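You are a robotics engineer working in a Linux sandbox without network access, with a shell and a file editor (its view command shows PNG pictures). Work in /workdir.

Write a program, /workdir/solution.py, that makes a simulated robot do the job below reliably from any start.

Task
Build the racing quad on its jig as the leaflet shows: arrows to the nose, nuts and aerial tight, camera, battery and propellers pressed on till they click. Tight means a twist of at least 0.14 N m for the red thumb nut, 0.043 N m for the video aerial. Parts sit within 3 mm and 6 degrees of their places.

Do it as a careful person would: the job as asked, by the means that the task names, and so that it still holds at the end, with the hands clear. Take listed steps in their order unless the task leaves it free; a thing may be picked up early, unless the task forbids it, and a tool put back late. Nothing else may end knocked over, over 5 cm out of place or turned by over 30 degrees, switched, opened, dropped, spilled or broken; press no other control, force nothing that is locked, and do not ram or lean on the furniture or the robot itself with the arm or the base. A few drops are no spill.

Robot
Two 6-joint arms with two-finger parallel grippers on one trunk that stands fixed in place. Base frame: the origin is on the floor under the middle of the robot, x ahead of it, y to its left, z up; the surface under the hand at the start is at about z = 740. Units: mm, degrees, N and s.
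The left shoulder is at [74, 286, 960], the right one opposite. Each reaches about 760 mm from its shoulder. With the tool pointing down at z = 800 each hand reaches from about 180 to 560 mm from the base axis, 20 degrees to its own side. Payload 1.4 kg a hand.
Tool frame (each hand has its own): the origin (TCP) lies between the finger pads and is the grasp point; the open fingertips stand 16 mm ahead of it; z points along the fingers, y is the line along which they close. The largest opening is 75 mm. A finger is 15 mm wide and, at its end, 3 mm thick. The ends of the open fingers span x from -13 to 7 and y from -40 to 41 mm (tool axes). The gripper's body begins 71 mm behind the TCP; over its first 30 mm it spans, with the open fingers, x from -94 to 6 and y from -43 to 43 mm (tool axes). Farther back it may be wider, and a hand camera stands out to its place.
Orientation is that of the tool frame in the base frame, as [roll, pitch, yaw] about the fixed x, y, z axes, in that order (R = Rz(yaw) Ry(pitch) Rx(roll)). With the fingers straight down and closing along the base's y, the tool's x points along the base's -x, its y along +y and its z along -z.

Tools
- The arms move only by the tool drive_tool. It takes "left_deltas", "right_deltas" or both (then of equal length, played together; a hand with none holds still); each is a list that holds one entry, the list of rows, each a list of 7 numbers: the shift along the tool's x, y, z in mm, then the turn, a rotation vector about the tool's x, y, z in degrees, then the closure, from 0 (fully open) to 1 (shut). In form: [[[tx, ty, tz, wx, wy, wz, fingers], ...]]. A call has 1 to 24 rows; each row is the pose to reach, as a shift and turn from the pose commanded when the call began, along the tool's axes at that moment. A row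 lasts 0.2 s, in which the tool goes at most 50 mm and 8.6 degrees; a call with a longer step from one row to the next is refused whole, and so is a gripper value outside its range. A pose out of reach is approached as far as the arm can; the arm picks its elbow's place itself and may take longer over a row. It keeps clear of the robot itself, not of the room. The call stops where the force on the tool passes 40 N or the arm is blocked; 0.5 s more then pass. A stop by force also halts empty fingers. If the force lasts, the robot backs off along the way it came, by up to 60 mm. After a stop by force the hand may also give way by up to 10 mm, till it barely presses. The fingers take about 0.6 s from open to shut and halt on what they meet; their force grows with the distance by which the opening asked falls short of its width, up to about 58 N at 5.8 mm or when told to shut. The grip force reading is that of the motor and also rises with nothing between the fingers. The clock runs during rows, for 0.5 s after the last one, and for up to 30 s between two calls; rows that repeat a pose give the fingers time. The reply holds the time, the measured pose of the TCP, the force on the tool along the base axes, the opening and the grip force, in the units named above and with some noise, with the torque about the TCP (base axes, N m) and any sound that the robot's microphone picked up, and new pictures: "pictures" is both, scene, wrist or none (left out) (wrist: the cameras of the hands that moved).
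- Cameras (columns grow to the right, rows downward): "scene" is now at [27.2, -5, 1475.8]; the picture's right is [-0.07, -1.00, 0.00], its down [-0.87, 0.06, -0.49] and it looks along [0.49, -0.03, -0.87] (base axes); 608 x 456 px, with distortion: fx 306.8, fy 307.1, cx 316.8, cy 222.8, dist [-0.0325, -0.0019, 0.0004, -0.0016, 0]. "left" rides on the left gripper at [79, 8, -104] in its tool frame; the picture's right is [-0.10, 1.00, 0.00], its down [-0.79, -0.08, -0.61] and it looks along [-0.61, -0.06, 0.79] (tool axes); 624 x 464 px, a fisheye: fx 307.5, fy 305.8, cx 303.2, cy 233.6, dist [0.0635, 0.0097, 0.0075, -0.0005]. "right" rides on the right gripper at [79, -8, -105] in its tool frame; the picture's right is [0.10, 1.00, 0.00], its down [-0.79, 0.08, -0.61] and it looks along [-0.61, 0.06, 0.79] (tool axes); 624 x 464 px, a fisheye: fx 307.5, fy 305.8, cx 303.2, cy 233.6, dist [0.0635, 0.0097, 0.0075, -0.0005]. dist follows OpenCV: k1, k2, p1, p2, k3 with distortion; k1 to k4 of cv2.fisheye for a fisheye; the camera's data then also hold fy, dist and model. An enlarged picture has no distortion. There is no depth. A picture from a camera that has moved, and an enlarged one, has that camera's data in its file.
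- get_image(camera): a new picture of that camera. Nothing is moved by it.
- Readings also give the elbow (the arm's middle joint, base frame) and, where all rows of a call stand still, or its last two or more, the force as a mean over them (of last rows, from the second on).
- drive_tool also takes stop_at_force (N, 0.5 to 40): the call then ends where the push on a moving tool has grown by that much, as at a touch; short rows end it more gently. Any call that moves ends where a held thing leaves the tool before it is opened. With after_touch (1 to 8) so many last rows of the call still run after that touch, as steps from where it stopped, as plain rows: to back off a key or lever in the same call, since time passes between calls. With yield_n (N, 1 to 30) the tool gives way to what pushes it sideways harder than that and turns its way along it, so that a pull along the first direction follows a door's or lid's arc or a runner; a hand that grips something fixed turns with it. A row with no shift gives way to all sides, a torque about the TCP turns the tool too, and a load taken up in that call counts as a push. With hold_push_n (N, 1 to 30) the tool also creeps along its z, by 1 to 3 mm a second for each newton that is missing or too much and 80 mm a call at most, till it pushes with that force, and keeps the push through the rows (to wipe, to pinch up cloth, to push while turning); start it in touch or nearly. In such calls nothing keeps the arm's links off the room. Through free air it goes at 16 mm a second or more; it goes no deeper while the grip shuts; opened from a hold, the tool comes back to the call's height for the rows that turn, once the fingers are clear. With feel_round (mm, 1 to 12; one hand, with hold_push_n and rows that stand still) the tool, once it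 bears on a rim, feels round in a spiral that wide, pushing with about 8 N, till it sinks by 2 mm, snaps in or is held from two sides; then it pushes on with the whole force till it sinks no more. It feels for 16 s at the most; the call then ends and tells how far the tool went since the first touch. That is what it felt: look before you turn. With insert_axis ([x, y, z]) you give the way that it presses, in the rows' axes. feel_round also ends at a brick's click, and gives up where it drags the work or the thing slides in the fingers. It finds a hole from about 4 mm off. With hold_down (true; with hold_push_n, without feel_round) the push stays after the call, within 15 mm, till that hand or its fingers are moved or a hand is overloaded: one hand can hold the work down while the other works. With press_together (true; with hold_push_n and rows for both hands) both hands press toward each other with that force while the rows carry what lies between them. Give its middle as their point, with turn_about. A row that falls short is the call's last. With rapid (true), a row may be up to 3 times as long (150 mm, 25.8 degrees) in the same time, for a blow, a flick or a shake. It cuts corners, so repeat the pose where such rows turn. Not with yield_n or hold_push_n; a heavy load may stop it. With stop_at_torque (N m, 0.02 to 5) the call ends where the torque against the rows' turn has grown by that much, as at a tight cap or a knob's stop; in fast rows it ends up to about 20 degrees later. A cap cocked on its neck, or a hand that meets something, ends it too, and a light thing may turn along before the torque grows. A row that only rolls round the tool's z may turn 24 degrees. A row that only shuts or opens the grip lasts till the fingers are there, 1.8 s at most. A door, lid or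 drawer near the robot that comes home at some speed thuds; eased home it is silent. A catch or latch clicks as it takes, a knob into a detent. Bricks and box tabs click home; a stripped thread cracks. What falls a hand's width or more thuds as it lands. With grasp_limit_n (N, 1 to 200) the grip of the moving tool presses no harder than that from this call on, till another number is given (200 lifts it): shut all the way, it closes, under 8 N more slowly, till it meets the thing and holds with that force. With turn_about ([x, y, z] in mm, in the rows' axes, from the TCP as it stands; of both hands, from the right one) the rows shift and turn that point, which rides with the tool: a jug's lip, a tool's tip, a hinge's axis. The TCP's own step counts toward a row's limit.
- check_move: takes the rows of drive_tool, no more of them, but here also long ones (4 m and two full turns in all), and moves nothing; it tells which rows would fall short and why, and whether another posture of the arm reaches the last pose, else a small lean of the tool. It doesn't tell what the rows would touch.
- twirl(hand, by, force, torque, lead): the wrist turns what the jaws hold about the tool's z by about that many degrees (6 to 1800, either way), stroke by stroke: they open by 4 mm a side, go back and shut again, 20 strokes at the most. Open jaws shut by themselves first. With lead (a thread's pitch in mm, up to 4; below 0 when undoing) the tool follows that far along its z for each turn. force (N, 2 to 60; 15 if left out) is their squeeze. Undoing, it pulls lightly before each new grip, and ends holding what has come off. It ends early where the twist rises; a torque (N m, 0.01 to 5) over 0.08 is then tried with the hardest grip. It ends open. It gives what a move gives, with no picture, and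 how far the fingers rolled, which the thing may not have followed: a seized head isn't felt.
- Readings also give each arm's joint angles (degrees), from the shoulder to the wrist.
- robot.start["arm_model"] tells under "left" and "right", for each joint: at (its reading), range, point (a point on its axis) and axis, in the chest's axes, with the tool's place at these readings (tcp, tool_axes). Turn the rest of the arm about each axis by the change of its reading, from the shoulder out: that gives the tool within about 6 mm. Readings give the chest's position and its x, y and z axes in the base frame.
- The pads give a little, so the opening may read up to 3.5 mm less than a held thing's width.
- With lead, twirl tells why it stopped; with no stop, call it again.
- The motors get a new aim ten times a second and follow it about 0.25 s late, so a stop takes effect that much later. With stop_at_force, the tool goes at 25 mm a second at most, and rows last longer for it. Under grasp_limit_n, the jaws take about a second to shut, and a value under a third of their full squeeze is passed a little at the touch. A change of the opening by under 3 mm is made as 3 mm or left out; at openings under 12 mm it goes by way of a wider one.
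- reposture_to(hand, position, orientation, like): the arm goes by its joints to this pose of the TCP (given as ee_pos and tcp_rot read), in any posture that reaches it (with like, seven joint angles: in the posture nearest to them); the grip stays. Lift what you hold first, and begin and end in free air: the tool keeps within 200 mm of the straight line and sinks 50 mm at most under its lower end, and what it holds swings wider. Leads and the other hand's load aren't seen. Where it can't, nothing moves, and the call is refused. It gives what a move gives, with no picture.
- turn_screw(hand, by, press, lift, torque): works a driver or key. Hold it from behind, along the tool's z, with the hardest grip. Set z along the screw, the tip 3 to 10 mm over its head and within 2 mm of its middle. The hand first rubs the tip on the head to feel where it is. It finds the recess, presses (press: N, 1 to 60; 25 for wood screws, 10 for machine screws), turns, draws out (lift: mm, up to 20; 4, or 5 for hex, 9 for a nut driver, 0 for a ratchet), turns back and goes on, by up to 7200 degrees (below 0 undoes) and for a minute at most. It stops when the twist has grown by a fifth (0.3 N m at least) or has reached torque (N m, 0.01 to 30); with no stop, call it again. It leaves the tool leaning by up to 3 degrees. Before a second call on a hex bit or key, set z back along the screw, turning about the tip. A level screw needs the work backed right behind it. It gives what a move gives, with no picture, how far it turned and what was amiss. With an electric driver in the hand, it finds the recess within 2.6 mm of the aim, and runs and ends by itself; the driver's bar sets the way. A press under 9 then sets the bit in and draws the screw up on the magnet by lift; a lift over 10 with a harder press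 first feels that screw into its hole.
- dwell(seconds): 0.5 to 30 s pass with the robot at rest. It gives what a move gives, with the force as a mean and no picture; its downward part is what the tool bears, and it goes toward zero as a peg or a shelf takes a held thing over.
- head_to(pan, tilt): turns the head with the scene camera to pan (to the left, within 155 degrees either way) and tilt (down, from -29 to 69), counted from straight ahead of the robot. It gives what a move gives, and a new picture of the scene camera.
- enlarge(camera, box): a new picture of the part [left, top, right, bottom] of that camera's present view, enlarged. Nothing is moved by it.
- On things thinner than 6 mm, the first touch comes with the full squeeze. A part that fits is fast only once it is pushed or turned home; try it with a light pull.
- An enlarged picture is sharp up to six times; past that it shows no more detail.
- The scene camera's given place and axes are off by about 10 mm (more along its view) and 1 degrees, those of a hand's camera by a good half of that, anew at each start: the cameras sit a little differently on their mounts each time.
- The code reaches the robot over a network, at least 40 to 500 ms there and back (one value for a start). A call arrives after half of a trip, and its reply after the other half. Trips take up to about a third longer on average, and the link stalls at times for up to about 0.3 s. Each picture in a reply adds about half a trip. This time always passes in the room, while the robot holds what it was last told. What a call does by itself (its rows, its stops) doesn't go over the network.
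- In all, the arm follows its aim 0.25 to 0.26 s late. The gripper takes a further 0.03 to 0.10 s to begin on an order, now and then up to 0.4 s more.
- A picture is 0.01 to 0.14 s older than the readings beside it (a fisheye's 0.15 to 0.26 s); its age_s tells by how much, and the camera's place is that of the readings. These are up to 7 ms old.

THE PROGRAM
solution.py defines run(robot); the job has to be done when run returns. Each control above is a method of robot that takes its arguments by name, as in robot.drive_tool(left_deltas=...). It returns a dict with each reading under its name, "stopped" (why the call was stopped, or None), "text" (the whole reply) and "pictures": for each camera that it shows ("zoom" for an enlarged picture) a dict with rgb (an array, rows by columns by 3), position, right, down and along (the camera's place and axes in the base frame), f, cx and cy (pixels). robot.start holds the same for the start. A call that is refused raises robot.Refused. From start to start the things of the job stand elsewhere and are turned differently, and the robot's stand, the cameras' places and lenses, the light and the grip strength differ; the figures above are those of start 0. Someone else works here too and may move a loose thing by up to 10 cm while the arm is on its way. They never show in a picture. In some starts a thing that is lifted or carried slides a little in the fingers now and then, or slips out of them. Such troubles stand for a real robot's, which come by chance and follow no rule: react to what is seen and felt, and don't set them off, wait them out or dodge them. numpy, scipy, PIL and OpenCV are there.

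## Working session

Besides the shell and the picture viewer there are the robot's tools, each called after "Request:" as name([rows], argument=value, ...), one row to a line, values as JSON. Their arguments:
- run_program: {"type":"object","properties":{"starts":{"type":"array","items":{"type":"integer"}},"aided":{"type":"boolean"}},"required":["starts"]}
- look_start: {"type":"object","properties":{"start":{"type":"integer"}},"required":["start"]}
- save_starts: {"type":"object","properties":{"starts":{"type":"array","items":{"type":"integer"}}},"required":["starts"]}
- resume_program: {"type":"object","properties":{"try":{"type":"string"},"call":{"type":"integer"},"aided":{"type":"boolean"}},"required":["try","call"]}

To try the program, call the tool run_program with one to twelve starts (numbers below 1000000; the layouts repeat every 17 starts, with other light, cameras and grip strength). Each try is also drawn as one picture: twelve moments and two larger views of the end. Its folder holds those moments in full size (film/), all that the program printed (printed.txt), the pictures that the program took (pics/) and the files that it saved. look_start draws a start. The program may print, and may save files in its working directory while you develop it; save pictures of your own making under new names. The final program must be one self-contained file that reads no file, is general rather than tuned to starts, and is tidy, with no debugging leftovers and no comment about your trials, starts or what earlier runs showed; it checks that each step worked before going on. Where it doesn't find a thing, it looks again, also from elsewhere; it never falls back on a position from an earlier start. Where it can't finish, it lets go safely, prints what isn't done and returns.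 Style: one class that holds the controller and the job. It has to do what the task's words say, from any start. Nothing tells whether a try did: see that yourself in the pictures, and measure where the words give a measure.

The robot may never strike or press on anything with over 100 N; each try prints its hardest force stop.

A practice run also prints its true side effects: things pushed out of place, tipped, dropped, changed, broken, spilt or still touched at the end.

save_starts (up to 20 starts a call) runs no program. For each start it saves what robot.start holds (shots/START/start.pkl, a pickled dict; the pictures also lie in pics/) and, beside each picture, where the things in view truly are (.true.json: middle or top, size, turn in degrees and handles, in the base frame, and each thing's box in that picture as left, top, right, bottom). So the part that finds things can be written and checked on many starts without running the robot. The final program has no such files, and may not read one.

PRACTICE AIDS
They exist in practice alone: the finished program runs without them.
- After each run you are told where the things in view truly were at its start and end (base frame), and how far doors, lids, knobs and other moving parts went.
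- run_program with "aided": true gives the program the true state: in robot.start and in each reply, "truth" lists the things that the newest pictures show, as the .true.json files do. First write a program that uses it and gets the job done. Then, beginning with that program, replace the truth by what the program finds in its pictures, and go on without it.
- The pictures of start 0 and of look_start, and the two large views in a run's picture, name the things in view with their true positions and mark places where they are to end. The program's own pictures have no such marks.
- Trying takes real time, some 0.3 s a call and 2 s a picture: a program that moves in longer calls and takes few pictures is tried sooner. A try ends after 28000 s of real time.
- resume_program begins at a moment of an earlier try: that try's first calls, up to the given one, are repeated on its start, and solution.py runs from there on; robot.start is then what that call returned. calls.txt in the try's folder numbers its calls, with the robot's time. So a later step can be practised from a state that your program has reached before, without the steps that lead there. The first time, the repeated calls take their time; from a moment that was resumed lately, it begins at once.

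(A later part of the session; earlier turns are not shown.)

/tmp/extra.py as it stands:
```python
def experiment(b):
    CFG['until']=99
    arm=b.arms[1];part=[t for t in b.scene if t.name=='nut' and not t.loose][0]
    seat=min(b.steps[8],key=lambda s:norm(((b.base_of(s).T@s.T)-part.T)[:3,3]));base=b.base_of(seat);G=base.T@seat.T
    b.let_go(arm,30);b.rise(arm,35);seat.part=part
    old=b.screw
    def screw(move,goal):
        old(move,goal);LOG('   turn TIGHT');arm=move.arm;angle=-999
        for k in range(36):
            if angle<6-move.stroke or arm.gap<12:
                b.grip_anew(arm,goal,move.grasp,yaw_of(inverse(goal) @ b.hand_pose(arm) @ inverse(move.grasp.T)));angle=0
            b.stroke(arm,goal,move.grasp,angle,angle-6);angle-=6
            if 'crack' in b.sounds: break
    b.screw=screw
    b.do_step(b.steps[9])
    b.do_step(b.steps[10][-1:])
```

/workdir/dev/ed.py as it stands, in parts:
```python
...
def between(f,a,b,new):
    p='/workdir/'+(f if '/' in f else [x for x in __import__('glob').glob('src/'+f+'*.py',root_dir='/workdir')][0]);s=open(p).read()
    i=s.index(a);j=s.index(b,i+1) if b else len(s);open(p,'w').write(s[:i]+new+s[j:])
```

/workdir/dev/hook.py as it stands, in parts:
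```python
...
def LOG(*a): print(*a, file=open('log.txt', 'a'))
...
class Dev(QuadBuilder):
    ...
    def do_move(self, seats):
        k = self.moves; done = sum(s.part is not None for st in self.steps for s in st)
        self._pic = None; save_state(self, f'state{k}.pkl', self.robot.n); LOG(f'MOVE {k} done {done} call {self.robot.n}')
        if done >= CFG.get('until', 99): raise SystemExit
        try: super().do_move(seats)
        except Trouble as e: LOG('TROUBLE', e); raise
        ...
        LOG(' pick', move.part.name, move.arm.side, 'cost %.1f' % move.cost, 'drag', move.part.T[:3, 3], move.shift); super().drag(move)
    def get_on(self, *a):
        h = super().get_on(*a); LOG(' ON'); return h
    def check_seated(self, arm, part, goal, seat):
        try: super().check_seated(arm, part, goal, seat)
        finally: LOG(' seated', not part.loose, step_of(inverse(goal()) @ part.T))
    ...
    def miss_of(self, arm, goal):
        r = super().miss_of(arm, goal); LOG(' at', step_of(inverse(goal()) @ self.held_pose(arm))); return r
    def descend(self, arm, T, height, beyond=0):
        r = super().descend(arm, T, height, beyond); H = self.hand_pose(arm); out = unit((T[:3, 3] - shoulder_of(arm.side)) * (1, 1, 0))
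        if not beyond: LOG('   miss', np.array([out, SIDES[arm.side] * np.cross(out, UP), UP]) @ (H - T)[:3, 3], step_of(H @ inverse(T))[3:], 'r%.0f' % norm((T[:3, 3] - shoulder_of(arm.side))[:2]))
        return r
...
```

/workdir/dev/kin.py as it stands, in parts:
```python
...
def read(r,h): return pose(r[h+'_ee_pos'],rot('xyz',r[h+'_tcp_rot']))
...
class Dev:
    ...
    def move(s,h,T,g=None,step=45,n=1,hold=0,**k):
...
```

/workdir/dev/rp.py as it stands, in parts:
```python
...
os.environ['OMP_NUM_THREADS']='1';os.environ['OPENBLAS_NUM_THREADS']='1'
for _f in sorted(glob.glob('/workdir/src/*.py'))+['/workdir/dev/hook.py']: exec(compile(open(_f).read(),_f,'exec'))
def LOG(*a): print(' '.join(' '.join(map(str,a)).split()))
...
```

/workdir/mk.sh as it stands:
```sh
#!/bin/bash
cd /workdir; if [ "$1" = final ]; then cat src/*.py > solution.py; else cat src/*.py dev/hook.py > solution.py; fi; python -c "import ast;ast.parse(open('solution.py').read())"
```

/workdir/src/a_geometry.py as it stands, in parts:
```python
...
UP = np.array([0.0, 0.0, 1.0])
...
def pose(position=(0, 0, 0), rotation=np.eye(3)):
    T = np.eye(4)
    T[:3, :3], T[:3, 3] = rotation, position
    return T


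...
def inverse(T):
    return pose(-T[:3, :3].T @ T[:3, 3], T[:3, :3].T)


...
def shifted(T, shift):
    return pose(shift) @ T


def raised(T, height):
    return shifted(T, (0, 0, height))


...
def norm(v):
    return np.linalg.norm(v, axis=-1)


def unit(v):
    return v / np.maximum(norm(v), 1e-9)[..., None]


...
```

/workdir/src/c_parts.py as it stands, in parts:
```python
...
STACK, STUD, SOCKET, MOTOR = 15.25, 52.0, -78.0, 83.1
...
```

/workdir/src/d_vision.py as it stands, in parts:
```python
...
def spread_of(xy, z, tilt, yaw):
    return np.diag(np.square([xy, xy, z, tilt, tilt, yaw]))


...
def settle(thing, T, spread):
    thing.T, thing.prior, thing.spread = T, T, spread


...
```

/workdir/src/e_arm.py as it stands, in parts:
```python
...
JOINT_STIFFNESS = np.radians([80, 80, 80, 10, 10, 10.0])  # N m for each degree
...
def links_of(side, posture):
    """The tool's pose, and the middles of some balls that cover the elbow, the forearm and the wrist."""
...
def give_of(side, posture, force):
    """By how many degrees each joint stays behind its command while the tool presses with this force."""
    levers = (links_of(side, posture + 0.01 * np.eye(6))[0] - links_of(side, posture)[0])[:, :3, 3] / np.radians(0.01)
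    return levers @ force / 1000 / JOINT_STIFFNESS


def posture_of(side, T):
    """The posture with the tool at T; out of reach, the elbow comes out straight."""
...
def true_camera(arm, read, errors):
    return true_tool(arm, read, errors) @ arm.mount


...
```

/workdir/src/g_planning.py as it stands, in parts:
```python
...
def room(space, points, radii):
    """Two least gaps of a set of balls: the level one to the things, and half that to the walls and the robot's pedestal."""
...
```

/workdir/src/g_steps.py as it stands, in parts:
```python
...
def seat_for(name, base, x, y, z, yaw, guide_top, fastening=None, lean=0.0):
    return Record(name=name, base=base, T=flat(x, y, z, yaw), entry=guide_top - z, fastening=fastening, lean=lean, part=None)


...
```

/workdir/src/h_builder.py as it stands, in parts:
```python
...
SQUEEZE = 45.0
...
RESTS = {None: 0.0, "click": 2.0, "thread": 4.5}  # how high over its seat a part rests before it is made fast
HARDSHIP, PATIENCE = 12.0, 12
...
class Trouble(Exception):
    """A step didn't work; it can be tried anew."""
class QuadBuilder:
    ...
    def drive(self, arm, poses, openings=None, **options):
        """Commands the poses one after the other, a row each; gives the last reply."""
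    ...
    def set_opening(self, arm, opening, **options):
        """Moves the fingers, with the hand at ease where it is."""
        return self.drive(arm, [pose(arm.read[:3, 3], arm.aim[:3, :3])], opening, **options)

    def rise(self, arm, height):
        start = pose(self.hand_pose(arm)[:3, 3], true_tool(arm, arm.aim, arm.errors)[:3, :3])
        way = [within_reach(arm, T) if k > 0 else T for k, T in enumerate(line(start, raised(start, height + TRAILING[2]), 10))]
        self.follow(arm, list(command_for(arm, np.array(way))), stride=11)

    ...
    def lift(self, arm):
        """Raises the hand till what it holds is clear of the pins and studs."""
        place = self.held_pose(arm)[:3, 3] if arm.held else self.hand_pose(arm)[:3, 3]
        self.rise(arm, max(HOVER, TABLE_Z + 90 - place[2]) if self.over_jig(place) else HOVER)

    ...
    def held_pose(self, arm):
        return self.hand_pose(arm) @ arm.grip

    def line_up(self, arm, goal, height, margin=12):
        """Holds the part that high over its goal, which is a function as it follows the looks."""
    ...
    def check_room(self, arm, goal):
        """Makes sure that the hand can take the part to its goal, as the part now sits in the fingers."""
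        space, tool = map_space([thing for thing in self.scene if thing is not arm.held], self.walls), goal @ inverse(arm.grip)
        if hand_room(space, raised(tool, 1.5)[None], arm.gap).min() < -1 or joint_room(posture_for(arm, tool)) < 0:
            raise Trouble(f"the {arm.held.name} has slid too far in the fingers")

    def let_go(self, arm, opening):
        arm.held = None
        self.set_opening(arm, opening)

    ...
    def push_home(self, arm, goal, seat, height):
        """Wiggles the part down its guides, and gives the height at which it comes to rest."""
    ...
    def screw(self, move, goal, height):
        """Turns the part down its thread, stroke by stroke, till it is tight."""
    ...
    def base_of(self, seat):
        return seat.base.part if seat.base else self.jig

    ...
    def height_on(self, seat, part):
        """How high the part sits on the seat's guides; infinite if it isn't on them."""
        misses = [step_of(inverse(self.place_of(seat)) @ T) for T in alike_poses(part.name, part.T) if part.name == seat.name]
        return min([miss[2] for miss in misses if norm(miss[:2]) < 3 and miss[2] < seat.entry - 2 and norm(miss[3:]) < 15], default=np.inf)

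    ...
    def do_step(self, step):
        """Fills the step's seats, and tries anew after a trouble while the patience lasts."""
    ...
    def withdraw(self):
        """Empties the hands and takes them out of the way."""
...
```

```bash
cd /workdir; rm -f v/look*.pkl v/ov*.jpg; ./ed <<'E'
sub('e_','''def give_of(side, posture, force):
    """By how many degrees each joint stays behind its command while the tool presses with this force."""
    levers = (links_of(side, posture + 0.01 * np.eye(6))[0] - links_of(side, posture)[0])[:, :3, 3] / np.radians(0.01)
    return levers @ force / 1000 / JOINT_STIFFNESS
''','''def give_of(side, posture, point):
    """By how many degrees each joint stays behind its command for each newton with which this point of the tool presses down."""
    drops = (links_of(side, posture)[0] - links_of(side, posture + 0.01 * np.eye(6))[0])[:, 2] @ (*point, 1)
    return drops / np.radians(0.01) / 1000 / JOINT_STIFFNESS
''')
sub('g_s','''            [seat_for(arm.name.replace("arm", "propeller"), arm, MOTOR, 0, 20, 0, 30, "click") for arm in arms]
            + [seat_for("battery", top, 0, 0, 2, 0, 11, "click")]]''','''            [seat_for(arm.name.replace("arm", "propeller"), arm, MOTOR, 0, 20, 0, 30, "click") for arm in arms],
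            [seat_for("battery", top, 0, 0, 2, 0, 11, "click")]]''')
sub('g_p','''np.maximum(reach - 480, 0) ** 2 / 2000
''','''np.maximum(reach - 480, 0) ** 2 / 2000
        sight = np.linspace((0, 0, 12), arm.mount[:3, 3], 21)[4:] @ tools[able, :3, :3].transpose(0, 2, 1) + tools[able, None, :3, 3]
        costs[able] += 6 * (room(space, sight, 1.5)[0] < 0)
''')
between('h_','    def get_on(','    def push_home(','''    def landings(self, arm, goal, seat, height):
        """Lowers the part again and again, and yields its height whenever it has got onto its guides.
        The pictures may mislead by a bias, most of it along the line of sight; each miss rules some biases out."""
        if np.isfinite(height):
            yield height
        self.lift(arm)
        if not self.line_up(arm, goal, seat.entry + 7):
            raise Trouble(f"the {seat.name} could not be lined up")
        sight = unit((self.held_pose(arm) - true_camera(arm, arm.read, arm.errors))[:3, 3])
        draws = np.random.default_rng(self.moves).normal(size=(600, 4))
        biases = 0.6 * draws[:, :3] + 1.6 * draws[:, 3:] * sight
        odds, heights, allowance = np.ones(len(biases)), [], np.zeros(3)
        lead = -0.3 * seat.lean * goal()[:3, 0]
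        for _ in range(12):
            self.check_room(arm, goal())
            trailed = self.descend(arm, shifted(goal(), lead + allowance + (seat.entry + 1) * UP) @ inverse(arm.grip), 24, beyond=11)
            miss = self.miss_of(arm, goal) - lead
            if miss[2] < seat.entry - 3 and norm(miss[:2]) < 3.5:
                yield miss[2]
                self.rise(arm, seat.entry)
            else:
                heights.append(miss[2] - seat.entry)
            odds *= np.where(norm((miss - biases)[:, :2]) < 0.9, 0.15, 1)
            weights = odds * (0.2 + np.exp(-0.5 * (np.median(heights or 0) - biases[:, 2]) ** 2))
            likeliest = biases[np.argmax((norm(biases[:, None, :2] - biases[:, :2]) < 0.9) @ weights)]
            allowance = (likeliest - trailed.clip(-3, 3)) * (1, 1, 0)
        raise Trouble(f"the {seat.name} did not go on")

''')
between('h_','    def put(','    def check_seated(','''    def press(self, arm, force):
        """Presses the held part straight down and eases off again; each joint is commanded past its place by as much as it gives."""
        posture = posture_of(arm.side, pose(arm.read[:3, 3], arm.aim[:3, :3]))
        forces = np.r_[np.arange(3, force, 3), force, force, np.arange(force - 5, 2, -5), 2]
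        self.drive(arm, list(links_of(arm.side, posture + np.outer(forces, give_of(arm.side, posture, arm.grip[:3, 3])))[0]))

    def click(self, arm, height):
        """Presses ever harder till the part clicks, but only once if it seems to rest on a ledge; tells if that is all that can be done."""
        for force in CLICK_FORCES:
            if "snap" in self.sounds:
                break
            if force > CLICK_FORCES[0] and height > RESTS["click"] + 2:
                return False
            self.press(arm, force)
        return True

    def put(self, move):
        """Puts the held part on its seat and makes it fast."""
        arm, part, seat = move.arm, move.part, move.seat
        base = self.base_of(seat)
        relative = inverse(base.T) @ move.goal

        def goal():
            return base.T @ relative

        self.sounds = ""
        for height in self.landings(arm, goal, seat, self.height_on(seat, part)):
            height = self.push_home(arm, goal, seat, height)
            if seat.fastening != "click" or self.click(arm, height):
                break
        settle(part, raised(goal(), height), spread_of(0.3, 1, 0.3, 1))
        try:
            if seat.fastening == "thread":
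                self.screw(move, goal(), height)
            elif seat.fastening and "snap" not in self.sounds:
                raise Trouble(f"the {part.name} did not click")
        finally:
            self.let_go(arm, move.release)
        settle(part, goal() if seat.fastening else part.prior, part.spread)
        self.rise(arm, 35)
        self.check_seated(arm, part, goal, seat)

''')
between('h_','''    def press(self, arm, force):
        """Pushes straight down till''','    # ------------------------------------------------------------ planning','')
sub('h_','''                self.press(arm, 8)
''','''                self.drive(arm, [raised(arm.aim, -10 * k) for k in range(1, 25)], stop_at_force=8)
''','''HARDSHIP, PATIENCE''','''CLICK_FORCES = (18, 26, 33)
HARDSHIP, PATIENCE''')
E
python - <<'E'
s=open('/workdir/dev/hook.py').read()
s=s.replace("""    def get_on(self, *a):
        h = super().get_on(*a); LOG(' ON'); return h
""","""    def push_home(self, *a):
        LOG(' ON'); return super().push_home(*a)
    def press(self, arm, force):
        LOG(' PRESS', force); return super().press(arm, force)
""")
open('/workdir/dev/hook.py','w').write(s)
E
./mk.sh; cat ed; cat dev/fake.py | head -60; grep -n "^MOVE" runs/028_start21/log.txt | tail -12; grep -n " pick " runs/028_start21/log.txt | tail -10 | cut -c1-170
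```

```text
#!/bin/bash
cd /workdir; python -c "import sys;exec(open('dev/ed.py').read());exec(sys.stdin.read())" && ./mk.sh
# dry run: survey from a recorded log, then an ideal robot with blank looks
exec(open('/workdir/solution.py').read())
class Fake:
    class Refused(Exception): pass
    def __init__(s,n):
        s.L=pickle.load(open(f'/workdir/runs/009_start{n}/log.pkl','rb'));s.start=s.L[0];s.k=3
        s.T={h:pose(s.start[h+'_ee_pos'],turn('xyz',s.start[h+'_tcp_rot'])) for h in SIDES};s.o={h:75 for h in SIDES};s.rows=0
    def reply(s):
        r=dict(stopped=None,text='heard: snap')
        for h in SIDES: r.update({h+'_ee_pos':s.T[h][:3,3]+(0,0,3),h+'_tcp_rot':Rotation.from_matrix(s.T[h][:3,:3]).as_euler('xyz',degrees=True),h+'_opening':s.o[h],h+'_wrist_force':np.zeros(3),h+'_grasp_force':0,h+'_ft_torque':[0,0,0]})
        return r
    def drive_tool(s,**k):
        for h in SIDES:
            if h+'_deltas' in k:
                R=np.array(k[h+'_deltas'][0]);P=[np.eye(4)]+[pose_of(r[:6]) for r in R];d=np.array([step_of(inverse(a)@b) for a,b in zip(P,P[1:])]);s.rows+=len(R)
                assert norm(d[:,:3]).max()<=50*(3 if k.get('rapid') else 1) and norm(d[:,3:]).max()<=8.6*(3 if k.get('rapid') else 1) and len(R)<=24,d
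                s.T[h]=s.T[h]@P[-1];s.o[h]=75*(1-R[-1,6]) if R[-1,6]<1 else s.width
        return s.reply()
    def head_to(s,**k): return s.L[2]
    def enlarge(s,camera,box):
        if camera=='scene': s.k+=1;return s.L[min(s.k-1,len(s.L)-3)]
        return s.L[-2 if camera=='left' else -1]
class Dry(Dev):
    def look(self,arm,points,*a,**k):
        for t in self.scene:t.score=1
        return Record(placed=True)
    def take(self,move,*a,**k): self.robot.r.width=move.grasp.width;super().take(move,*a,**k)
    def stroke(self,*a,**k): return super().stroke(*a,**k)[0],(np.random.rand()>.8)*3
    def survey(self,*a,**k):
        self.robot.r.k=3
        if not self.scene: super().survey(*a,**k)
_bt=best_twin;_sk=seek
def best_twin(v,*a): return _bt(v,*a) if hasattr(v,'f') else False
def seek(v,t,s,sp,n):
    if hasattr(v,'f'): return _sk(v,t,s,sp,n)
    t.score=1;return t
os.chdir('/tmp');open('log.txt','w');CFG['until']=99
for n in map(int,sys.argv[1:]):
    f=Fake(n);b=Dry(Spy(f));t0=time.time()
    try:b.run()
    except Trouble as e: print(e)
    except SystemExit: pass
    print(n,'calls',b.robot.n,'rows',f.rows,time.time()-t0)
818:MOVE 19 done 14 call 575
908:MOVE 20 done 15 call 636
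938:MOVE 21 done 16 call 656
972:MOVE 22 done 17 call 679
1008:MOVE 23 done 18 call 704
1044:MOVE 24 done 18 call 738
1069:MOVE 25 done 18 call 764
1086:MOVE 26 done 18 call 783
1103:MOVE 27 done 18 call 802
1125:MOVE 28 done 19 call 817
1151:MOVE 29 done 19 call 836
1191:MOVE 30 done 19 call 872
939: pick green propeller left cost 7.0 final w 14 at [-5.  0. 19.] pitch 22 22 open 30.0 30.0 stroke 0.0 from [523. 403. 740.] to [415. 139. 786.]
973: pick purple propeller left cost 8.3 final w 14 at [-2.  0. 19.] pitch -22 -21 open 23.0 30.0 stroke 0.0 from [322. 405. 740.] to [416. -10. 785.]
1009: pick green propeller left cost 10.6 final w 14 at [-5. -3. 19.] pitch 32 32 open 30.0 30.0 stroke 0.0 from [348. 417. 740.] to [563.  -9. 785.]
1045: pick green propeller left cost 16.2 final w 14 at [ 5.  3. 19.] pitch 32 32 open 30.0 30.0 stroke 0.0 from [564.  -9. 787.] to [564.  -9. 785.]
1070: pick green propeller right cost 16.7 final w 14 at [-6. -3. 17.] pitch 46 46 open 30.0 30.0 stroke 0.0 from [564.  -9. 786.] to [564.  -9. 785.]
1087: pick green propeller right cost 16.4 final w 14 at [-6. -3. 18.] pitch 40 40 open 30.0 30.0 stroke 0.0 from [564.  -9. 787.] to [564.  -9. 785.]
1104: pick green propeller right cost 16.5 final w 14 at [ 6.  3. 18.] pitch 40 40 open 30.0 30.0 stroke 0.0 from [564.  -9. 787.] to [564.  -9. 785.]
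1126: pick battery left cost 16.1 stop w 31 at [ 1. -0. 28.] pitch -12 -12 open 47.0 47.0 stroke 0.0 from [578. 286. 740.] to [322.   8. 740.]
1152: pick battery left cost 1.0 final w 31 at [ 5. -0. 29.] pitch 22 22 open 47.0 47.0 stroke 0.0 from [321.   7. 740.] to [489.  66. 809.]
1192: pick battery left cost 2.2 final w 31 at [ 6. -0. 28.] pitch 32 32 open 47.0 47.0 stroke 0.0 from [489.  66. 814.] to [489.  66. 809.]
```

```bash
cd /workdir; ./ed <<'E'
sub('h_','np.arange(force - 5, 2, -5), 2]','np.arange(force - 5, 0, -5), 0]')
E
python dev/fake.py 4
cat > dev/extra.py <<'E'
def experiment(b):
    stroke=b.stroke;n=[0]
    def st(arm,goal,hold,a,e,**o):
        r=stroke(arm,goal,hold,a,e,**o)
        if abs(a-e)<20 or r[0] or n[0]:
            t=b.robot.r.get_image(camera=arm.side).get('truth') or [];n[0]+=1
            LOG('   TRUTH',[x for x in (t if isinstance(t,list) else t.get('things',[])) if 'nut' in str(x)])
            if n[0]>30: raise SystemExit
            return r[0],1.9
        return r
    b.stroke=st
    b.do_move([s for s in b.steps[8] if s.part is None])
E
echo '{"try":"028_start23","state":"state13"}' > dev/cfg.json; ./mk.sh
```

```text
The quad is built.
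4 calls 425 rows 3997 39.94577240943909
```

Request:
resume_program(try="028_start23", call=267, aided=true)

```text
start 23: the program ran to its end; ended at 906 s after 186 calls; force stops 0; side effects: none; picture: runs/031_start23/film.png
truly, at the start (base frame, mm): bottom plate middle [285.0, -185.0, 778.0], turned -44.0 degrees; green motor arm middle [277.0, 222.0, 755.0], turned 69.0 degrees; green motor arm middle [359.0, 345.0, 755.0], turned 99.0 degrees; purple motor arm middle [296.0, 367.0, 755.0], turned 107.0 degrees; purple motor arm middle [433.0, 349.0, 755.0], turned 121.0 degrees; red speed controller board middle [287.0, 74.0, 746.0], turned -21.0 degrees; blue flight controller board middle [323.0, 12.0, 746.0], turned -60.0 degrees; yellow video transmitter board middle [258.0, -265.0, 746.0], turned -126.0 degrees; top plate middle [362.0, -99.0, 759.0], turned -90.0 degrees; spacer sleeve middle [529.0, -29.0, 767.0], turned -90.0 degrees; spacer sleeve middle [529.0, -84.0, 767.0], turned -90.0 degrees; green push-on propeller middle [435.0, 514.0, 745.0], turned -90.0 degrees; green push-on propeller middle [317.0, 486.0, 745.0], turned -92.0 degrees; purple push-on propeller middle [383.0, 499.0, 745.0], turned -80.0 degrees; purple push-on propeller middle [260.0, 493.0, 745.0], turned -89.0 degrees; red thumb nut middle [391.0, 35.0, 747.0], turned 96.0 degrees
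truly, at the end (base frame, mm): bottom plate middle [414.0, 140.0, 790.0], turned -91.0 degrees; green motor arm middle [462.0, 94.0, 780.0], turned -43.0 degrees; green motor arm middle [369.0, 189.0, 780.0], turned 132.0 degrees; purple motor arm middle [461.0, 188.0, 780.0], turned 46.0 degrees; purple motor arm middle [367.0, 94.0, 780.0], turned -135.0 degrees; red speed controller board middle [414.0, 141.0, 775.0], turned -90.0 degrees; blue flight controller board middle [414.0, 141.0, 787.0], turned -90.0 degrees; yellow video transmitter board middle [414.0, 141.0, 799.0], turned -90.0 degrees; top plate middle [414.0, 140.0, 812.0], turned -91.0 degrees; spacer sleeve middle [415.0, 193.0, 785.0], turned -145.0 degrees; spacer sleeve middle [413.0, 89.0, 785.0], turned -43.0 degrees; green push-on propeller middle [435.0, 514.0, 745.0], turned -90.0 degrees; green push-on propeller middle [317.0, 486.0, 745.0], turned -92.0 degrees; purple push-on propeller middle [383.0, 499.0, 745.0], turned -80.0 degrees; purple push-on propeller middle [260.0, 493.0, 745.0], turned -89.0 degrees; red thumb nut middle [415.0, 193.0, 815.0], turned -25.0 degrees
```

```bash
cd /workdir; grep -E "turn |TRUTH" runs/031_start23/log.txt | tail -n 68 | sed -E "s/.*'centre': (\[[^]]*\]).*'yaw': ([-0-9.]+).*/ -> \1 \2/" | cut -c1-120 | paste -sd' ' | sed 's/   turn/\nturn/g'; grep TRUTH runs/031_start23/log.txt | tail -1 | cut -c1-600
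```

```text
turn 0 -105 lag 0.3 Tz 0.03 o 18.7 [ 0.1 -0.1  0.1]  
turn 0 -105 lag 0.4 Tz 0.02 o 17.8 [-1.5  1.2 -0.3]  
turn 0 -105 lag 0.4 Tz -0.03 o 18.7 [0.3 0.7 0.9]  
turn 0 -105 lag 0.4 Tz 0.03 o 18.7 [-0.7  0.4  0.3]  
turn 0 -104 lag 0.5 Tz 0.03 o 17.6 [-0.3  0.9  0.9]  
turn 0 -105 lag 0.2 Tz 0.01 o 18.5 [-0.3  1.   0.2]  
turn 0 -47 lag 0.0 Tz -0.02 o 18.7 [-0.6  1.5  0.2] STOP  -> [414.0, -256.0, 747.0] 152.0 
turn -47 -54 lag 1.4 Tz 0.05 o 18.7    -> [414.0, -256.0, 747.0] 152.0 
turn -55 -62 lag 1.7 Tz 0.09 o 18.7    -> [414.0, -256.0, 747.0] 152.0 
turn -63 -70 lag 1.7 Tz 0.15 o 18.7    -> [414.0, -256.0, 747.0] 152.0 
turn -71 -77 lag 2.1 Tz 0.12 o 18.9    -> [414.0, -256.0, 747.0] 152.0 
turn -79 -86 lag 1.4 Tz 0.14 o 18.7    -> [414.0, -256.0, 747.0] 152.0 
turn -87 -95 lag 0.7 Tz 0.03 o 18.3    -> [414.0, -256.0, 747.0] 152.0 
turn -95 -102 lag 1.2 Tz 0.08 o 17.6    -> [414.0, -256.0, 747.0] 152.0 
turn 0 -7 lag 0.5 Tz -0.07 o 18.1 [-0.1  1.4 -0.2]   -> [414.0, -256.0, 747.0] 152.0 
turn -8 -14 lag 2.0 Tz 0.12 o 17.6    -> [414.0, -256.0, 747.0] 152.0 
turn -16 -21 lag 2.7 Tz 0.21 o 17.6    -> [414.0, -256.0, 747.0] 152.0 
turn -24 -29 lag 3.0 Tz 0.28 o 17.8    -> [414.0, -256.0, 747.0] 152.0 
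turn -32 -37 lag 3.0 Tz 0.22 o 18.1    -> [414.0, -256.0, 747.0] 152.0 
turn -40 -46 lag 2.4 Tz 0.19 o 18.7    -> [414.0, -256.0, 747.0] 152.0 
turn -48 -54 lag 2.1 Tz 0.11 o 18.9    -> [414.0, -256.0, 747.0] 152.0 
turn -56 -63 lag 1.0 Tz 0.09 o 18.7    -> [414.0, -256.0, 747.0] 152.0 
turn -64 -71 lag 0.5 Tz 0.03 o 17.8    -> [414.0, -256.0, 747.0] 152.0 
turn -72 -78 lag 2.0 Tz 0.22 o 17.6    -> [414.0, -256.0, 747.0] 152.0 
turn -80 -86 lag 2.3 Tz 0.24 o 18.3    -> [414.0, -256.0, 747.0] 152.0 
turn -88 -94 lag 2.4 Tz 0.25 o 18.7    -> [414.0, -256.0, 747.0] 152.0 
turn -96 -102 lag 1.8 Tz 0.11 o 18.9    -> [414.0, -256.0, 747.0] 152.0 
turn 0 -5 lag 2.5 Tz 0.14 o 18.9 [-1.   1.2 -0.5]   -> [414.0, -256.0, 747.0] 152.0 
turn -8 -14 lag 1.8 Tz 0.13 o 18.9    -> [414.0, -256.0, 747.0] 152.0 
turn -16 -23 lag 1.2 Tz 0.02 o 18.5    -> [414.0, -256.0, 747.0] 152.0 
turn -24 -31 lag 1.1 Tz 0.07 o 17.6    -> [414.0, -256.0, 747.0] 152.0 
turn -32 -37 lag 3.0 Tz 0.25 o 17.8    -> [414.0, -256.0, 747.0] 152.0 
turn -40 -45 lag 2.7 Tz 0.21 o 18.5    -> [414.0, -256.0, 747.0] 152.0 
turn -48 -54 lag 2.0 Tz 0.14 o 18.9    -> [414.0, -256.0, 747.0] 152.0 
turn -56 -62 lag 1.6 Tz 0.08 o 18.7    -> [414.0, -256.0, 747.0] 152.0 
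turn -64 -71 lag 0.7 Tz 0.01 o 18.3    -> [414.0, -256.0, 747.0] 152.0 
turn -72 -79 lag 1.3 Tz 0.1 o 17.6    -> [414.0, -256.0, 747.0] 152.0
   TRUTH [{'name': 'red thumb nut', 'centre': [414.0, 193.0, 816.0], 'size': [20.0, 20.0, 14.0], 'yaw': -26.0, 'tilt': 0, 'foot_top_z': [808.0, 823.0]}, {'name': 'red thumb nut', 'centre': [414.0, -256.0, 747.0], 'size': [20.0, 20.0, 14.0], 'yaw': 152.0, 'tilt': 0, 'foot_top_z': [740.0, 754.0]}]
```

```bash
cd /workdir; python - <<'E'
import re
L=[l for l in open('runs/031_start23/log.txt') if 'turn ' in l or 'TRUTH' in l]
for a,b in zip(L,L[1:]):
    if 'TRUTH' in b:
        t=eval(b.split('TRUTH')[1]);t=[x for x in t if x['centre'][2]>800]
        print(a.strip()[:42],[(x['centre'][2],x['yaw']) for x in t])
E
grep -c "turn " runs/031_start23/log.txt; grep -E "LOOK| at " runs/031_start23/log.txt | cut -c1-200
```

```text
turn 0 -47 lag 0.0 Tz -0.02 o 18.7 [-0.6   [(815.0, 23.0)]
turn -47 -54 lag 1.4 Tz 0.05 o 18.7 [(816.0, 17.0)]
turn -55 -62 lag 1.7 Tz 0.09 o 18.7 [(816.0, 9.0)]
turn -63 -70 lag 1.7 Tz 0.15 o 18.7 [(816.0, 1.0)]
turn -71 -77 lag 2.1 Tz 0.12 o 18.9 [(815.0, -4.0)]
turn -79 -86 lag 1.4 Tz 0.14 o 18.7 [(815.0, -4.0)]
turn -87 -95 lag 0.7 Tz 0.03 o 18.3 [(815.0, -4.0)]
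turn -95 -102 lag 1.2 Tz 0.08 o 17.6 [(815.0, -4.0)]
turn 0 -7 lag 0.5 Tz -0.07 o 18.1 [-0.1  1 [(815.0, -4.0)]
turn -8 -14 lag 2.0 Tz 0.12 o 17.6 [(815.0, -5.0)]
turn -16 -21 lag 2.7 Tz 0.21 o 17.6 [(815.0, -11.0)]
turn -24 -29 lag 3.0 Tz 0.28 o 17.8 [(815.0, -17.0)]
turn -32 -37 lag 3.0 Tz 0.22 o 18.1 [(815.0, -22.0)]
turn -40 -46 lag 2.4 Tz 0.19 o 18.7 [(815.0, -22.0)]
turn -48 -54 lag 2.1 Tz 0.11 o 18.9 [(815.0, -22.0)]
turn -56 -63 lag 1.0 Tz 0.09 o 18.7 [(815.0, -22.0)]
turn -64 -71 lag 0.5 Tz 0.03 o 17.8 [(815.0, -21.0)]
turn -72 -78 lag 2.0 Tz 0.22 o 17.6 [(815.0, -23.0)]
turn -80 -86 lag 2.3 Tz 0.24 o 18.3 [(815.0, -23.0)]
turn -88 -94 lag 2.4 Tz 0.25 o 18.7 [(815.0, -24.0)]
turn -96 -102 lag 1.8 Tz 0.11 o 18.9 [(815.0, -24.0)]
turn 0 -5 lag 2.5 Tz 0.14 o 18.9 [-1.   1. [(816.0, -24.0)]
turn -8 -14 lag 1.8 Tz 0.13 o 18.9 [(816.0, -24.0)]
turn -16 -23 lag 1.2 Tz 0.02 o 18.5 [(816.0, -24.0)]
turn -24 -31 lag 1.1 Tz 0.07 o 17.6 [(816.0, -24.0)]
turn -32 -37 lag 3.0 Tz 0.25 o 17.8 [(816.0, -25.0)]
turn -40 -45 lag 2.7 Tz 0.21 o 18.5 [(816.0, -25.0)]
turn -48 -54 lag 2.0 Tz 0.14 o 18.9 [(816.0, -25.0)]
turn -56 -62 lag 1.6 Tz 0.08 o 18.7 [(816.0, -25.0)]
turn -64 -71 lag 0.7 Tz 0.01 o 18.3 [(815.0, -25.0)]
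turn -72 -79 lag 1.3 Tz 0.1 o 17.6 [(816.0, -26.0)]
51
 pick nut left cost 5.6 final w 19.4 at [ 5. -0. 23.] pitch 22 22 open 35.4 28.4 stroke 105.0 from [389.  46. 740.] to [411. 205. 809.]
  271 LOOK f548 0.3s tip [-0.4 -0.7  0.5 -0.   0.1  0.1] ji80 tr93 topl95 bopl52 grar68 grar63 puar70 rebo42 nu73 ca60 sl76
  273 LOOK f883 0.6s tip [ 0.  -0.9  0.1  0.1  0.1 -0.2] ji46 bopl23 puar83 nu54 ca8
  278 LOOK f875 1.1s tip [ 0.7 -0.2  0.1 -0.  -0.1 -0.1] ji63 topl79 bopl49 grar61 grar60 puar64 rebo54 blbo48 yebo29 nu46 sl92 grip [-2.  -0.1 -0.5 -0.1  0.8  0.1] SLID
  280 LOOK f883 1.1s tip [ 0.6  0.3 -0.   0.  -0.1  0. ] ji63 topl72 bopl47 grar64 grar39 puar64 rebo49 blbo33 yebo49 nu41 sl100 grip [-0.1 -0.   0.1 -0.   0.3  0. ] 
 at [-2.5 -0.4  3.2  0.3  0.3  0.6]
  282 LOOK f883 1.0s tip [ 0.6  1.1  0.4 -0.1 -0.1 -0.2] ji65 topl75 bopl50 grar61 grar48 puar64 rebo53 blbo51 yebo49 nu36 sl98 grip [ 0.3 -0.   0.1 -0.   0.3  0. ] 
 at [-3.4 -0.5  2.7  0.   0.7  0.8]
```

```bash
cd /workdir; python - <<'E'
import re
for run in ('028_start20','028_start21','028_start22','028_start23'):
    cur=None;T=[]
    for l in list(open(f'/workdir/runs/{run}/log.txt'))+[' pick end']:
        if l.startswith(' pick'):
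            if T:
                free=[t for t in T if abs(t[0]-t[1])>20 and not t[4]]
                import numpy as np
                print(run[-2:],cur,'n',len(T),'turned',sum(t[0]-t[1] for t in T),'free lag %.1f+-%.1f Tz %.2f+-%.2f'%(np.median([t[2] for t in free]),np.std([t[2] for t in free]),np.median([t[3] for t in free]),np.std([t[3] for t in free])),'stops',sum(t[4] for t in T))
                print('     ',' '.join(f"{'|' if t[0]==0 else ''}{t[1]:.0f}:{t[2]}/{t[3]}{'S' if t[4] else ''}" for t in T[-14:]))
            cur=' '.join(l.split()[1:3])+' p'+(l.split('pitch')[1].split()[1] if 'pitch' in l else '');T=[]
        m=re.match(r'\s+turn (\S+) (\S+) lag (\S+) Tz (\S+)',l)
        if m: T.append([*map(float,m.groups()),'STOP' in l])
E
grep -n "^MOVE" runs/028_start23/log.txt | sed -n 12,18p
```

```text
20 nut right p12 n 30 turned 2213.0 free lag 1.0+-0.2 Tz 0.03+-0.02 stops 3
      |-119:0.9/0.03 |-119:1.5/0.04 |-8:0.0/-0.02S -14:1.4/0.06 -20:0.0/-0.01S -27:1.8/0.14 -34:2.5/0.16 -42:2.5/0.28 -50:2.1/0.2 -59:1.7/0.12 -68:0.8/-0.03 -71:0.0/-0.11S -76:2.7/0.19 -84:3.2/0.31
20 nut right p32 n 31 turned 2178.0 free lag 0.4+-0.1 Tz 0.03+-0.02 stops 2
      |-89:0.6/0.02 |-90:0.4/0.02 |-89:0.6/0.03 |-90:0.3/0.03 |-89:0.5/0.06 |-90:0.3/0.04 |-71:0.0/-0.05S -78:1.0/0.11 -85:0.0/0.01S |-7:1.2/0.09 -14:1.8/0.15 -22:2.1/0.18 -30:2.3/0.23 -37:2.7/0.33
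20 aerial right p40 n 16 turned 1082.0 free lag 0.3+-0.2 Tz 0.00+-0.02 stops 2
      |-89:0.6/0.02 |-90:0.3/0.02 |-90:0.5/0.0 |-90:0.2/0.02 |-90:0.0/-0.01 |-90:0.0/0.04 |-89:0.6/0.0 |-8:0.4/0.0 -90:0.4/0.0 |-90:0.1/0.0 |-75:0.0/-0.09S -83:0.3/0.07 -89:0.0/0.02S |-6:1.5/0.26
21 nut left p12 n 27 turned 2208.0 free lag 0.4+-0.2 Tz 0.02+-0.02 stops 1
      |-105:0.3/0.05 |-105:0.4/0.02 |-105:0.3/0.01 |-105:-0.0/0.02 |-105:0.1/-0.01 |-105:0.4/0.02 |-104:0.6/0.02 |-76:0.0/-0.06S -82:1.4/0.07 -91:1.4/0.15 -98:1.9/0.11 |-6:1.6/0.08 -14:2.0/0.16 -22:2.5/0.21
21 nut right p40 n 27 turned 2226.0 free lag 0.5+-0.2 Tz 0.01+-0.02 stops 2
      |-135:0.5/0.01 |-134:0.7/0.03 |-134:1.1/0.07 |-7:0.7/0.06 -16:0.0/-0.04S -23:1.3/0.15 -31:1.6/0.12 -38:1.9/0.13 -46:2.2/0.16 -55:1.7/0.13 -63:0.9/0.1 -73:0.0/-0.11S -79:2.0/0.21 -86:2.6/0.38
21 aerial left p12 n 12 turned 1097.0 free lag 0.9+-0.1 Tz 0.01+-0.02 stops 2
      |-149:0.8/-0.02 |-149:0.8/0.01 |-149:1.0/0.01 |-149:0.9/0.03 |-149:1.0/0.02 |-149:1.1/0.0 |-149:0.8/0.02 |-28:0.0/-0.05S -36:0.8/0.09 -42:0.0/-0.1S -48:1.6/0.22 -56:2.1/0.29
22 nut right p22 n 29 turned 2230.0 free lag 0.9+-0.2 Tz 0.04+-0.03 stops 3
      |-104:1.3/0.02 |-104:0.6/0.05 |-104:1.0/0.0 |-104:1.3/-0.01 |-104:0.9/0.09 |-97:0.0/-0.08S -103:1.1/0.09 |-13:0.0/0.0S -20:0.8/0.13 -24:0.0/-0.05S -31:1.7/0.09 -38:2.2/0.14 -46:2.4/0.19 -53:2.8/0.17
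22 nut right p46 n 71 turned 2397.0 free lag 0.6+-0.2 Tz 0.03+-0.02 stops 15
      |-8:0.2/-0.03 -14:0.0/-0.06S -20:1.8/0.2 -28:1.9/0.21 -37:0.0/-0.02S |-8:0.1/-0.06 -14:0.0/-0.18S -20:1.8/0.17 -27:2.2/0.18 -37:0.0/-0.01S |-8:0.5/0.02 -15:0.0/-0.11S -21:2.0/0.12 -28:2.7/0.26
22 aerial right p46 n 17 turned 1093.0 free lag 0.9+-0.2 Tz 0.03+-0.02 stops 3
      |-104:1.0/0.0 |-104:1.1/-0.01 |-104:0.9/0.03 |-104:0.8/0.0 |-104:0.9/0.03 |-104:0.7/0.04 |-104:0.8/0.01 |-20:0.0/-0.04S -27:0.7/0.1 -35:0.0/-0.13S -42:1.1/0.18 -43:0.0/-0.08S -49:1.4/0.22 -57:2.0/0.33
23 nut left p22 n 28 turned 2223.0 free lag 0.5+-0.1 Tz 0.02+-0.03 stops 1
      |-105:0.5/0.02 |-104:0.6/0.05 |-105:0.3/0.03 |-105:0.5/-0.01 |-104:0.5/-0.01 |-104:0.7/0.03 |-84:0.0/-0.02S -91:1.2/0.08 -99:1.5/0.08 |-7:1.0/0.01 -14:1.6/0.14 -22:2.0/0.16 -30:2.3/0.18 -38:2.4/0.21
23 nut right p32 n 31 turned 2199.0 free lag 0.5+-0.2 Tz 0.03+-0.03 stops 2
      |-90:0.4/0.02 |-90:0.3/-0.03 |-89:0.6/0.06 |-90:0.1/0.06 |-90:0.5/0.09 |-90:0.3/0.06 |-89:0.8/0.06 |-13:0.0/0.05S -20:0.9/0.11 -24:0.0/-0.02S -31:1.5/0.12 -39:1.8/0.18 -46:2.1/0.22 -54:2.6/0.27
23 aerial left p46 n 11 turned 1103.0 free lag 0.5+-0.1 Tz 0.02+-0.02 stops 1
      |-150:0.5/0.04 |-150:0.4/0.05 |-150:0.5/-0.01 |-150:0.4/0.03 |-150:0.5/0.01 |-150:0.3/0.02 |-149:0.5/-0.01 |-35:0.0/-0.05S -41:1.3/0.27 -50:1.1/0.22 -57:1.6/0.31
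351:MOVE 12 done 11 call 248
380:MOVE 13 done 12 call 267
568:MOVE 14 done 13 call 397
788:MOVE 15 done 14 call 550
882:MOVE 16 done 15 call 614
916:MOVE 17 done 16 call 637
946:MOVE 18 done 17 call 657
```

```bash
cd /workdir; cat > dev/extra.py <<'E'
def experiment(b):
    global SQUEEZE
    stroke=b.stroke;n=[0]
    def st(arm,goal,hold,a,e,**o):
        global SQUEEZE
        r=stroke(arm,goal,hold,a,e,**o)
        if r[0] or n[0]:
            t=b.robot.r.get_image(camera=arm.side).get('truth') or [];n[0]+=1
            LOG('   TRUTH',[(x['centre'],x['yaw']) for x in (t if isinstance(t,list) else t.get('things',[])) if 'aerial' in x['name']])
            if n[0]==10: b.set_opening(arm,0,grasp_limit_n=200);SQUEEZE=200
            if n[0]>22: SQUEEZE=45.;return False,9
            return r[0],1.0
        return r
    b.stroke=st
    for k in (9,10,11): b.do_step(b.steps[k])
    b.withdraw()
E
./mk.sh
```

```text
(no output)
```

Request:
resume_program(try="028_start23", call=267, aided=true)

```text
start 23: the program ran to its end; ended at 1019 s after 209 calls; force stops 0; side effects: none; picture: runs/032_start23/film.png
truly, at the start (base frame, mm): bottom plate middle [285.0, -185.0, 778.0], turned -44.0 degrees; green motor arm middle [277.0, 222.0, 755.0], turned 69.0 degrees; green motor arm middle [359.0, 345.0, 755.0], turned 99.0 degrees; purple motor arm middle [296.0, 367.0, 755.0], turned 107.0 degrees; purple motor arm middle [433.0, 349.0, 755.0], turned 121.0 degrees; red speed controller board middle [287.0, 74.0, 746.0], turned -21.0 degrees; blue flight controller board middle [323.0, 12.0, 746.0], turned -60.0 degrees; yellow video transmitter board middle [258.0, -265.0, 746.0], turned -126.0 degrees; top plate middle [362.0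, -99.0, 759.0], turned -90.0 degrees; spacer sleeve middle [529.0, -29.0, 767.0], turned -90.0 degrees; spacer sleeve middle [529.0, -84.0, 767.0], turned -90.0 degrees; green push-on propeller middle [435.0, 514.0, 745.0], turned -90.0 degrees; green push-on propeller middle [317.0, 486.0, 745.0], turned -92.0 degrees; purple push-on propeller middle [383.0, 499.0, 745.0], turned -80.0 degrees; purple push-on propeller middle [260.0, 493.0, 745.0], turned -89.0 degrees; red thumb nut middle [391.0, 35.0, 747.0], turned 96.0 degrees
truly, at the end (base frame, mm): bottom plate middle [414.0, 140.0, 790.0], turned -90.0 degrees; green motor arm middle [463.0, 96.0, 780.0], turned -41.0 degrees; green motor arm middle [366.0, 188.0, 780.0], turned 136.0 degrees; purple motor arm middle [461.0, 188.0, 780.0], turned 45.0 degrees; purple motor arm middle [368.0, 94.0, 780.0], turned -134.0 degrees; red speed controller board middle [414.0, 141.0, 775.0], turned -90.0 degrees; blue flight controller board middle [414.0, 141.0, 787.0], turned -90.0 degrees; yellow video transmitter board middle [414.0, 141.0, 799.0], turned -90.0 degrees; top plate middle [414.0, 141.0, 812.0], turned -90.0 degrees; spacer sleeve middle [414.0, 193.0, 785.0], turned -143.0 degrees; spacer sleeve middle [414.0, 89.0, 785.0], turned -43.0 degrees; green push-on propeller middle [339.0, 215.0, 791.0], turned 135.0 degrees; green push-on propeller middle [492.0, 71.0, 791.0], turned 139.0 degrees; purple push-on propeller middle [488.0, 215.0, 791.0], turned -134.0 degrees; purple push-on propeller middle [341.0, 67.0, 791.0], turned 45.0 degrees; red thumb nut middle [391.0, 35.0, 747.0], turned 96.0 degrees
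~~~~~~~~~~~~~~~~~~~~~~~~~~~~~~~~~~~~~~^^^
  File "<string>", line 15, in experiment
IndexError: list index out of range
```

```bash
cd /workdir; grep -E "turn |TRUTH|heard|pick|PRESS| at |TROUBLE|END" runs/032_start23/log.txt | cut -c1-150
```

```text
 pick aerial left cost 15.1 final w 17.8 at [-8.  0. 67.] pitch 46 46 open 33.8 33.8 stroke 150.0 from [ 527. -127.  746.] to [411. 231. 777.]
 at [ 2.2 -0.8  1.1 -0.2 -0.7 -0.3]
 at [ 2.  -0.7  1.2 -0.1 -0.7 -0.1]
   turn 0 -98 lag 0.0 Tz -0.04 o 16.6 [ 1.1  0.8 -0.1] STOP
   TRUTH []
   turn -98 -106 lag 0.1 Tz -0.02 o 16.6  
   TRUTH []
   turn -106 -150 lag 0.3 Tz 0.02 o 16.8  
   TRUTH []
   turn 0 -150 lag -0.2 Tz 0.05 o 16.8 [-0.2  0.3 -0.7] 
   TRUTH []
   turn 0 -150 lag 0.1 Tz 0.01 o 16.8 [-0.3 -0.2  1.2] 
   TRUTH []
   turn 0 -150 lag 0.1 Tz -0.03 o 16.8 [-0.3 -0.5  0.3] 
   TRUTH []
   turn 0 -150 lag -0.1 Tz 0.02 o 16.8 [-0.2 -0.7 -0.5] 
   TRUTH []
   turn 0 -150 lag 0.1 Tz 0.0 o 16.8 [-0.4 -0.2  1.1] 
   TRUTH []
   turn 0 -150 lag -0.2 Tz -0.02 o 16.8 [-0.2  0.3  0. ] 
   TRUTH []
   turn 0 -23 lag 0.0 Tz -0.05 o 16.8 [-0.5 -0.4  1.3] STOP
   TRUTH []
   turn -23 -31 lag 0.8 Tz 0.06 o 16.8  
   TRUTH []
   turn -31 -37 lag 0.0 Tz -0.08 o 16.8  STOP
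   TRUTH []
   turn -37 -44 lag 1.5 Tz 0.24 o 16.6  
   TRUTH []
   turn -45 -45 lag 0.0 Tz -0.07 o 16.6  STOP
   TRUTH []
   turn -45 -52 lag 0.9 Tz 0.13 o 16.6  
   TRUTH []
   turn -53 -56 lag 0.0 Tz -0.09 o 16.6  STOP
   TRUTH []
   turn -56 -63 lag 1.5 Tz 0.34 o 16.6  
   TRUTH []
   turn -64 -64 lag 0.0 Tz -0.05 o 16.4  STOP
   TRUTH []
   turn -64 -70 lag 1.5 Tz 0.22 o 16.6  
   TRUTH []
   turn -72 -72 lag 0.0 Tz -0.09 o 16.4  STOP
   TRUTH []
   turn -72 -79 lag 1.3 Tz 0.22 o 16.6  
   TRUTH []
   turn -80 -80 lag 0.0 Tz -0.09 o 16.6  STOP
   TRUTH []
   turn -80 -87 lag 1.3 Tz 0.32 o 16.6  
   TRUTH []
 pick green propeller left cost 0.3 final w 14 at [-3.  0. 19.] pitch 12 12 open 30.0 30.0 stroke 0.0 from [313. 498. 740.] to [488.  81. 786.]
 at [ 0.6  0.2  1.1 -0.  -0.5  0.1]
 at [ 1.6  0.2  0.8  0.2 -0.7 -0.1]
 PRESS 18
 PRESS 26
  362 drive l n16  [490.6  73.5 804.1] F [-2.  2. -1.] o 12.8 g 46.0  heard: snap
 pick purple propeller left cost 0.3 final w 14 at [-3.  0. 19.] pitch 12 12 open 30.0 30.0 stroke 0.0 from [379. 512. 740.] to [486. 228. 786.]
 at [ 0.5 -0.1  1.3 -0.5 -0.5  1. ]
 at [ 1.3 -0.4  1.  -0.5 -0.7  0.6]
 PRESS 18
 PRESS 26
  385 drive l n16  [486.1 213.  801.7] F [ 0.  1. -0.] o 12.8 g 43.3  heard: snap
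 pick battery left cost 0.0 final w 31 at [-3.  0. 28.] pitch 0 0 open 47.0 47.0 stroke 0.0 from [506. 368. 740.] to [412. 153. 809.]
 at [ 0.6  0.2  1.   0.4 -0.9  0.4]
 at [ 0.6  0.8  1.2  0.1 -0.3  0.8]
 PRESS 18
  404 drive l n11  [419.2 144.2 837.8] F [ 2. -2. -0.] o 30.4 g 45.0  heard: snap
 pick purple propeller left cost 0.0 final w 14 at [-2.  0. 18.] pitch 0 0 open 30.0 30.0 stroke 0.0 from [256. 505. 740.] to [339.  79. 785.]
 at [-1.9 -0.   7.6  0.  -0.9  0.5]
 at [ 0.6  0.7  0.6  0.2 -0.3 -0.1]
 at [ 0.7  0.8  0.5  0.2  0.1 -0.1]
 PRESS 18
 PRESS 26
  428 drive l n16  [348.1  72.7 804.9] F [-1. -0. -1.] o 12.8 g 45.5  heard: snap
 pick green propeller left cost 2.3 final w 14 at [-6.  0. 19.] pitch 32 32 open 30.0 30.0 stroke 0.0 from [432. 527. 740.] to [338. 227. 786.]
 at [1.8 0.2 2.1 0.4 0.4 0.3]
 at [ 3.3 -0.2  0.8  0.3 -0.8  0.6]
 PRESS 18
 PRESS 26
 PRESS 33
  450 drive l n19  [339.7 217.1 797.9] F [ 0. -0. -2.] o 12.8 g 41.8  heard: snap
```

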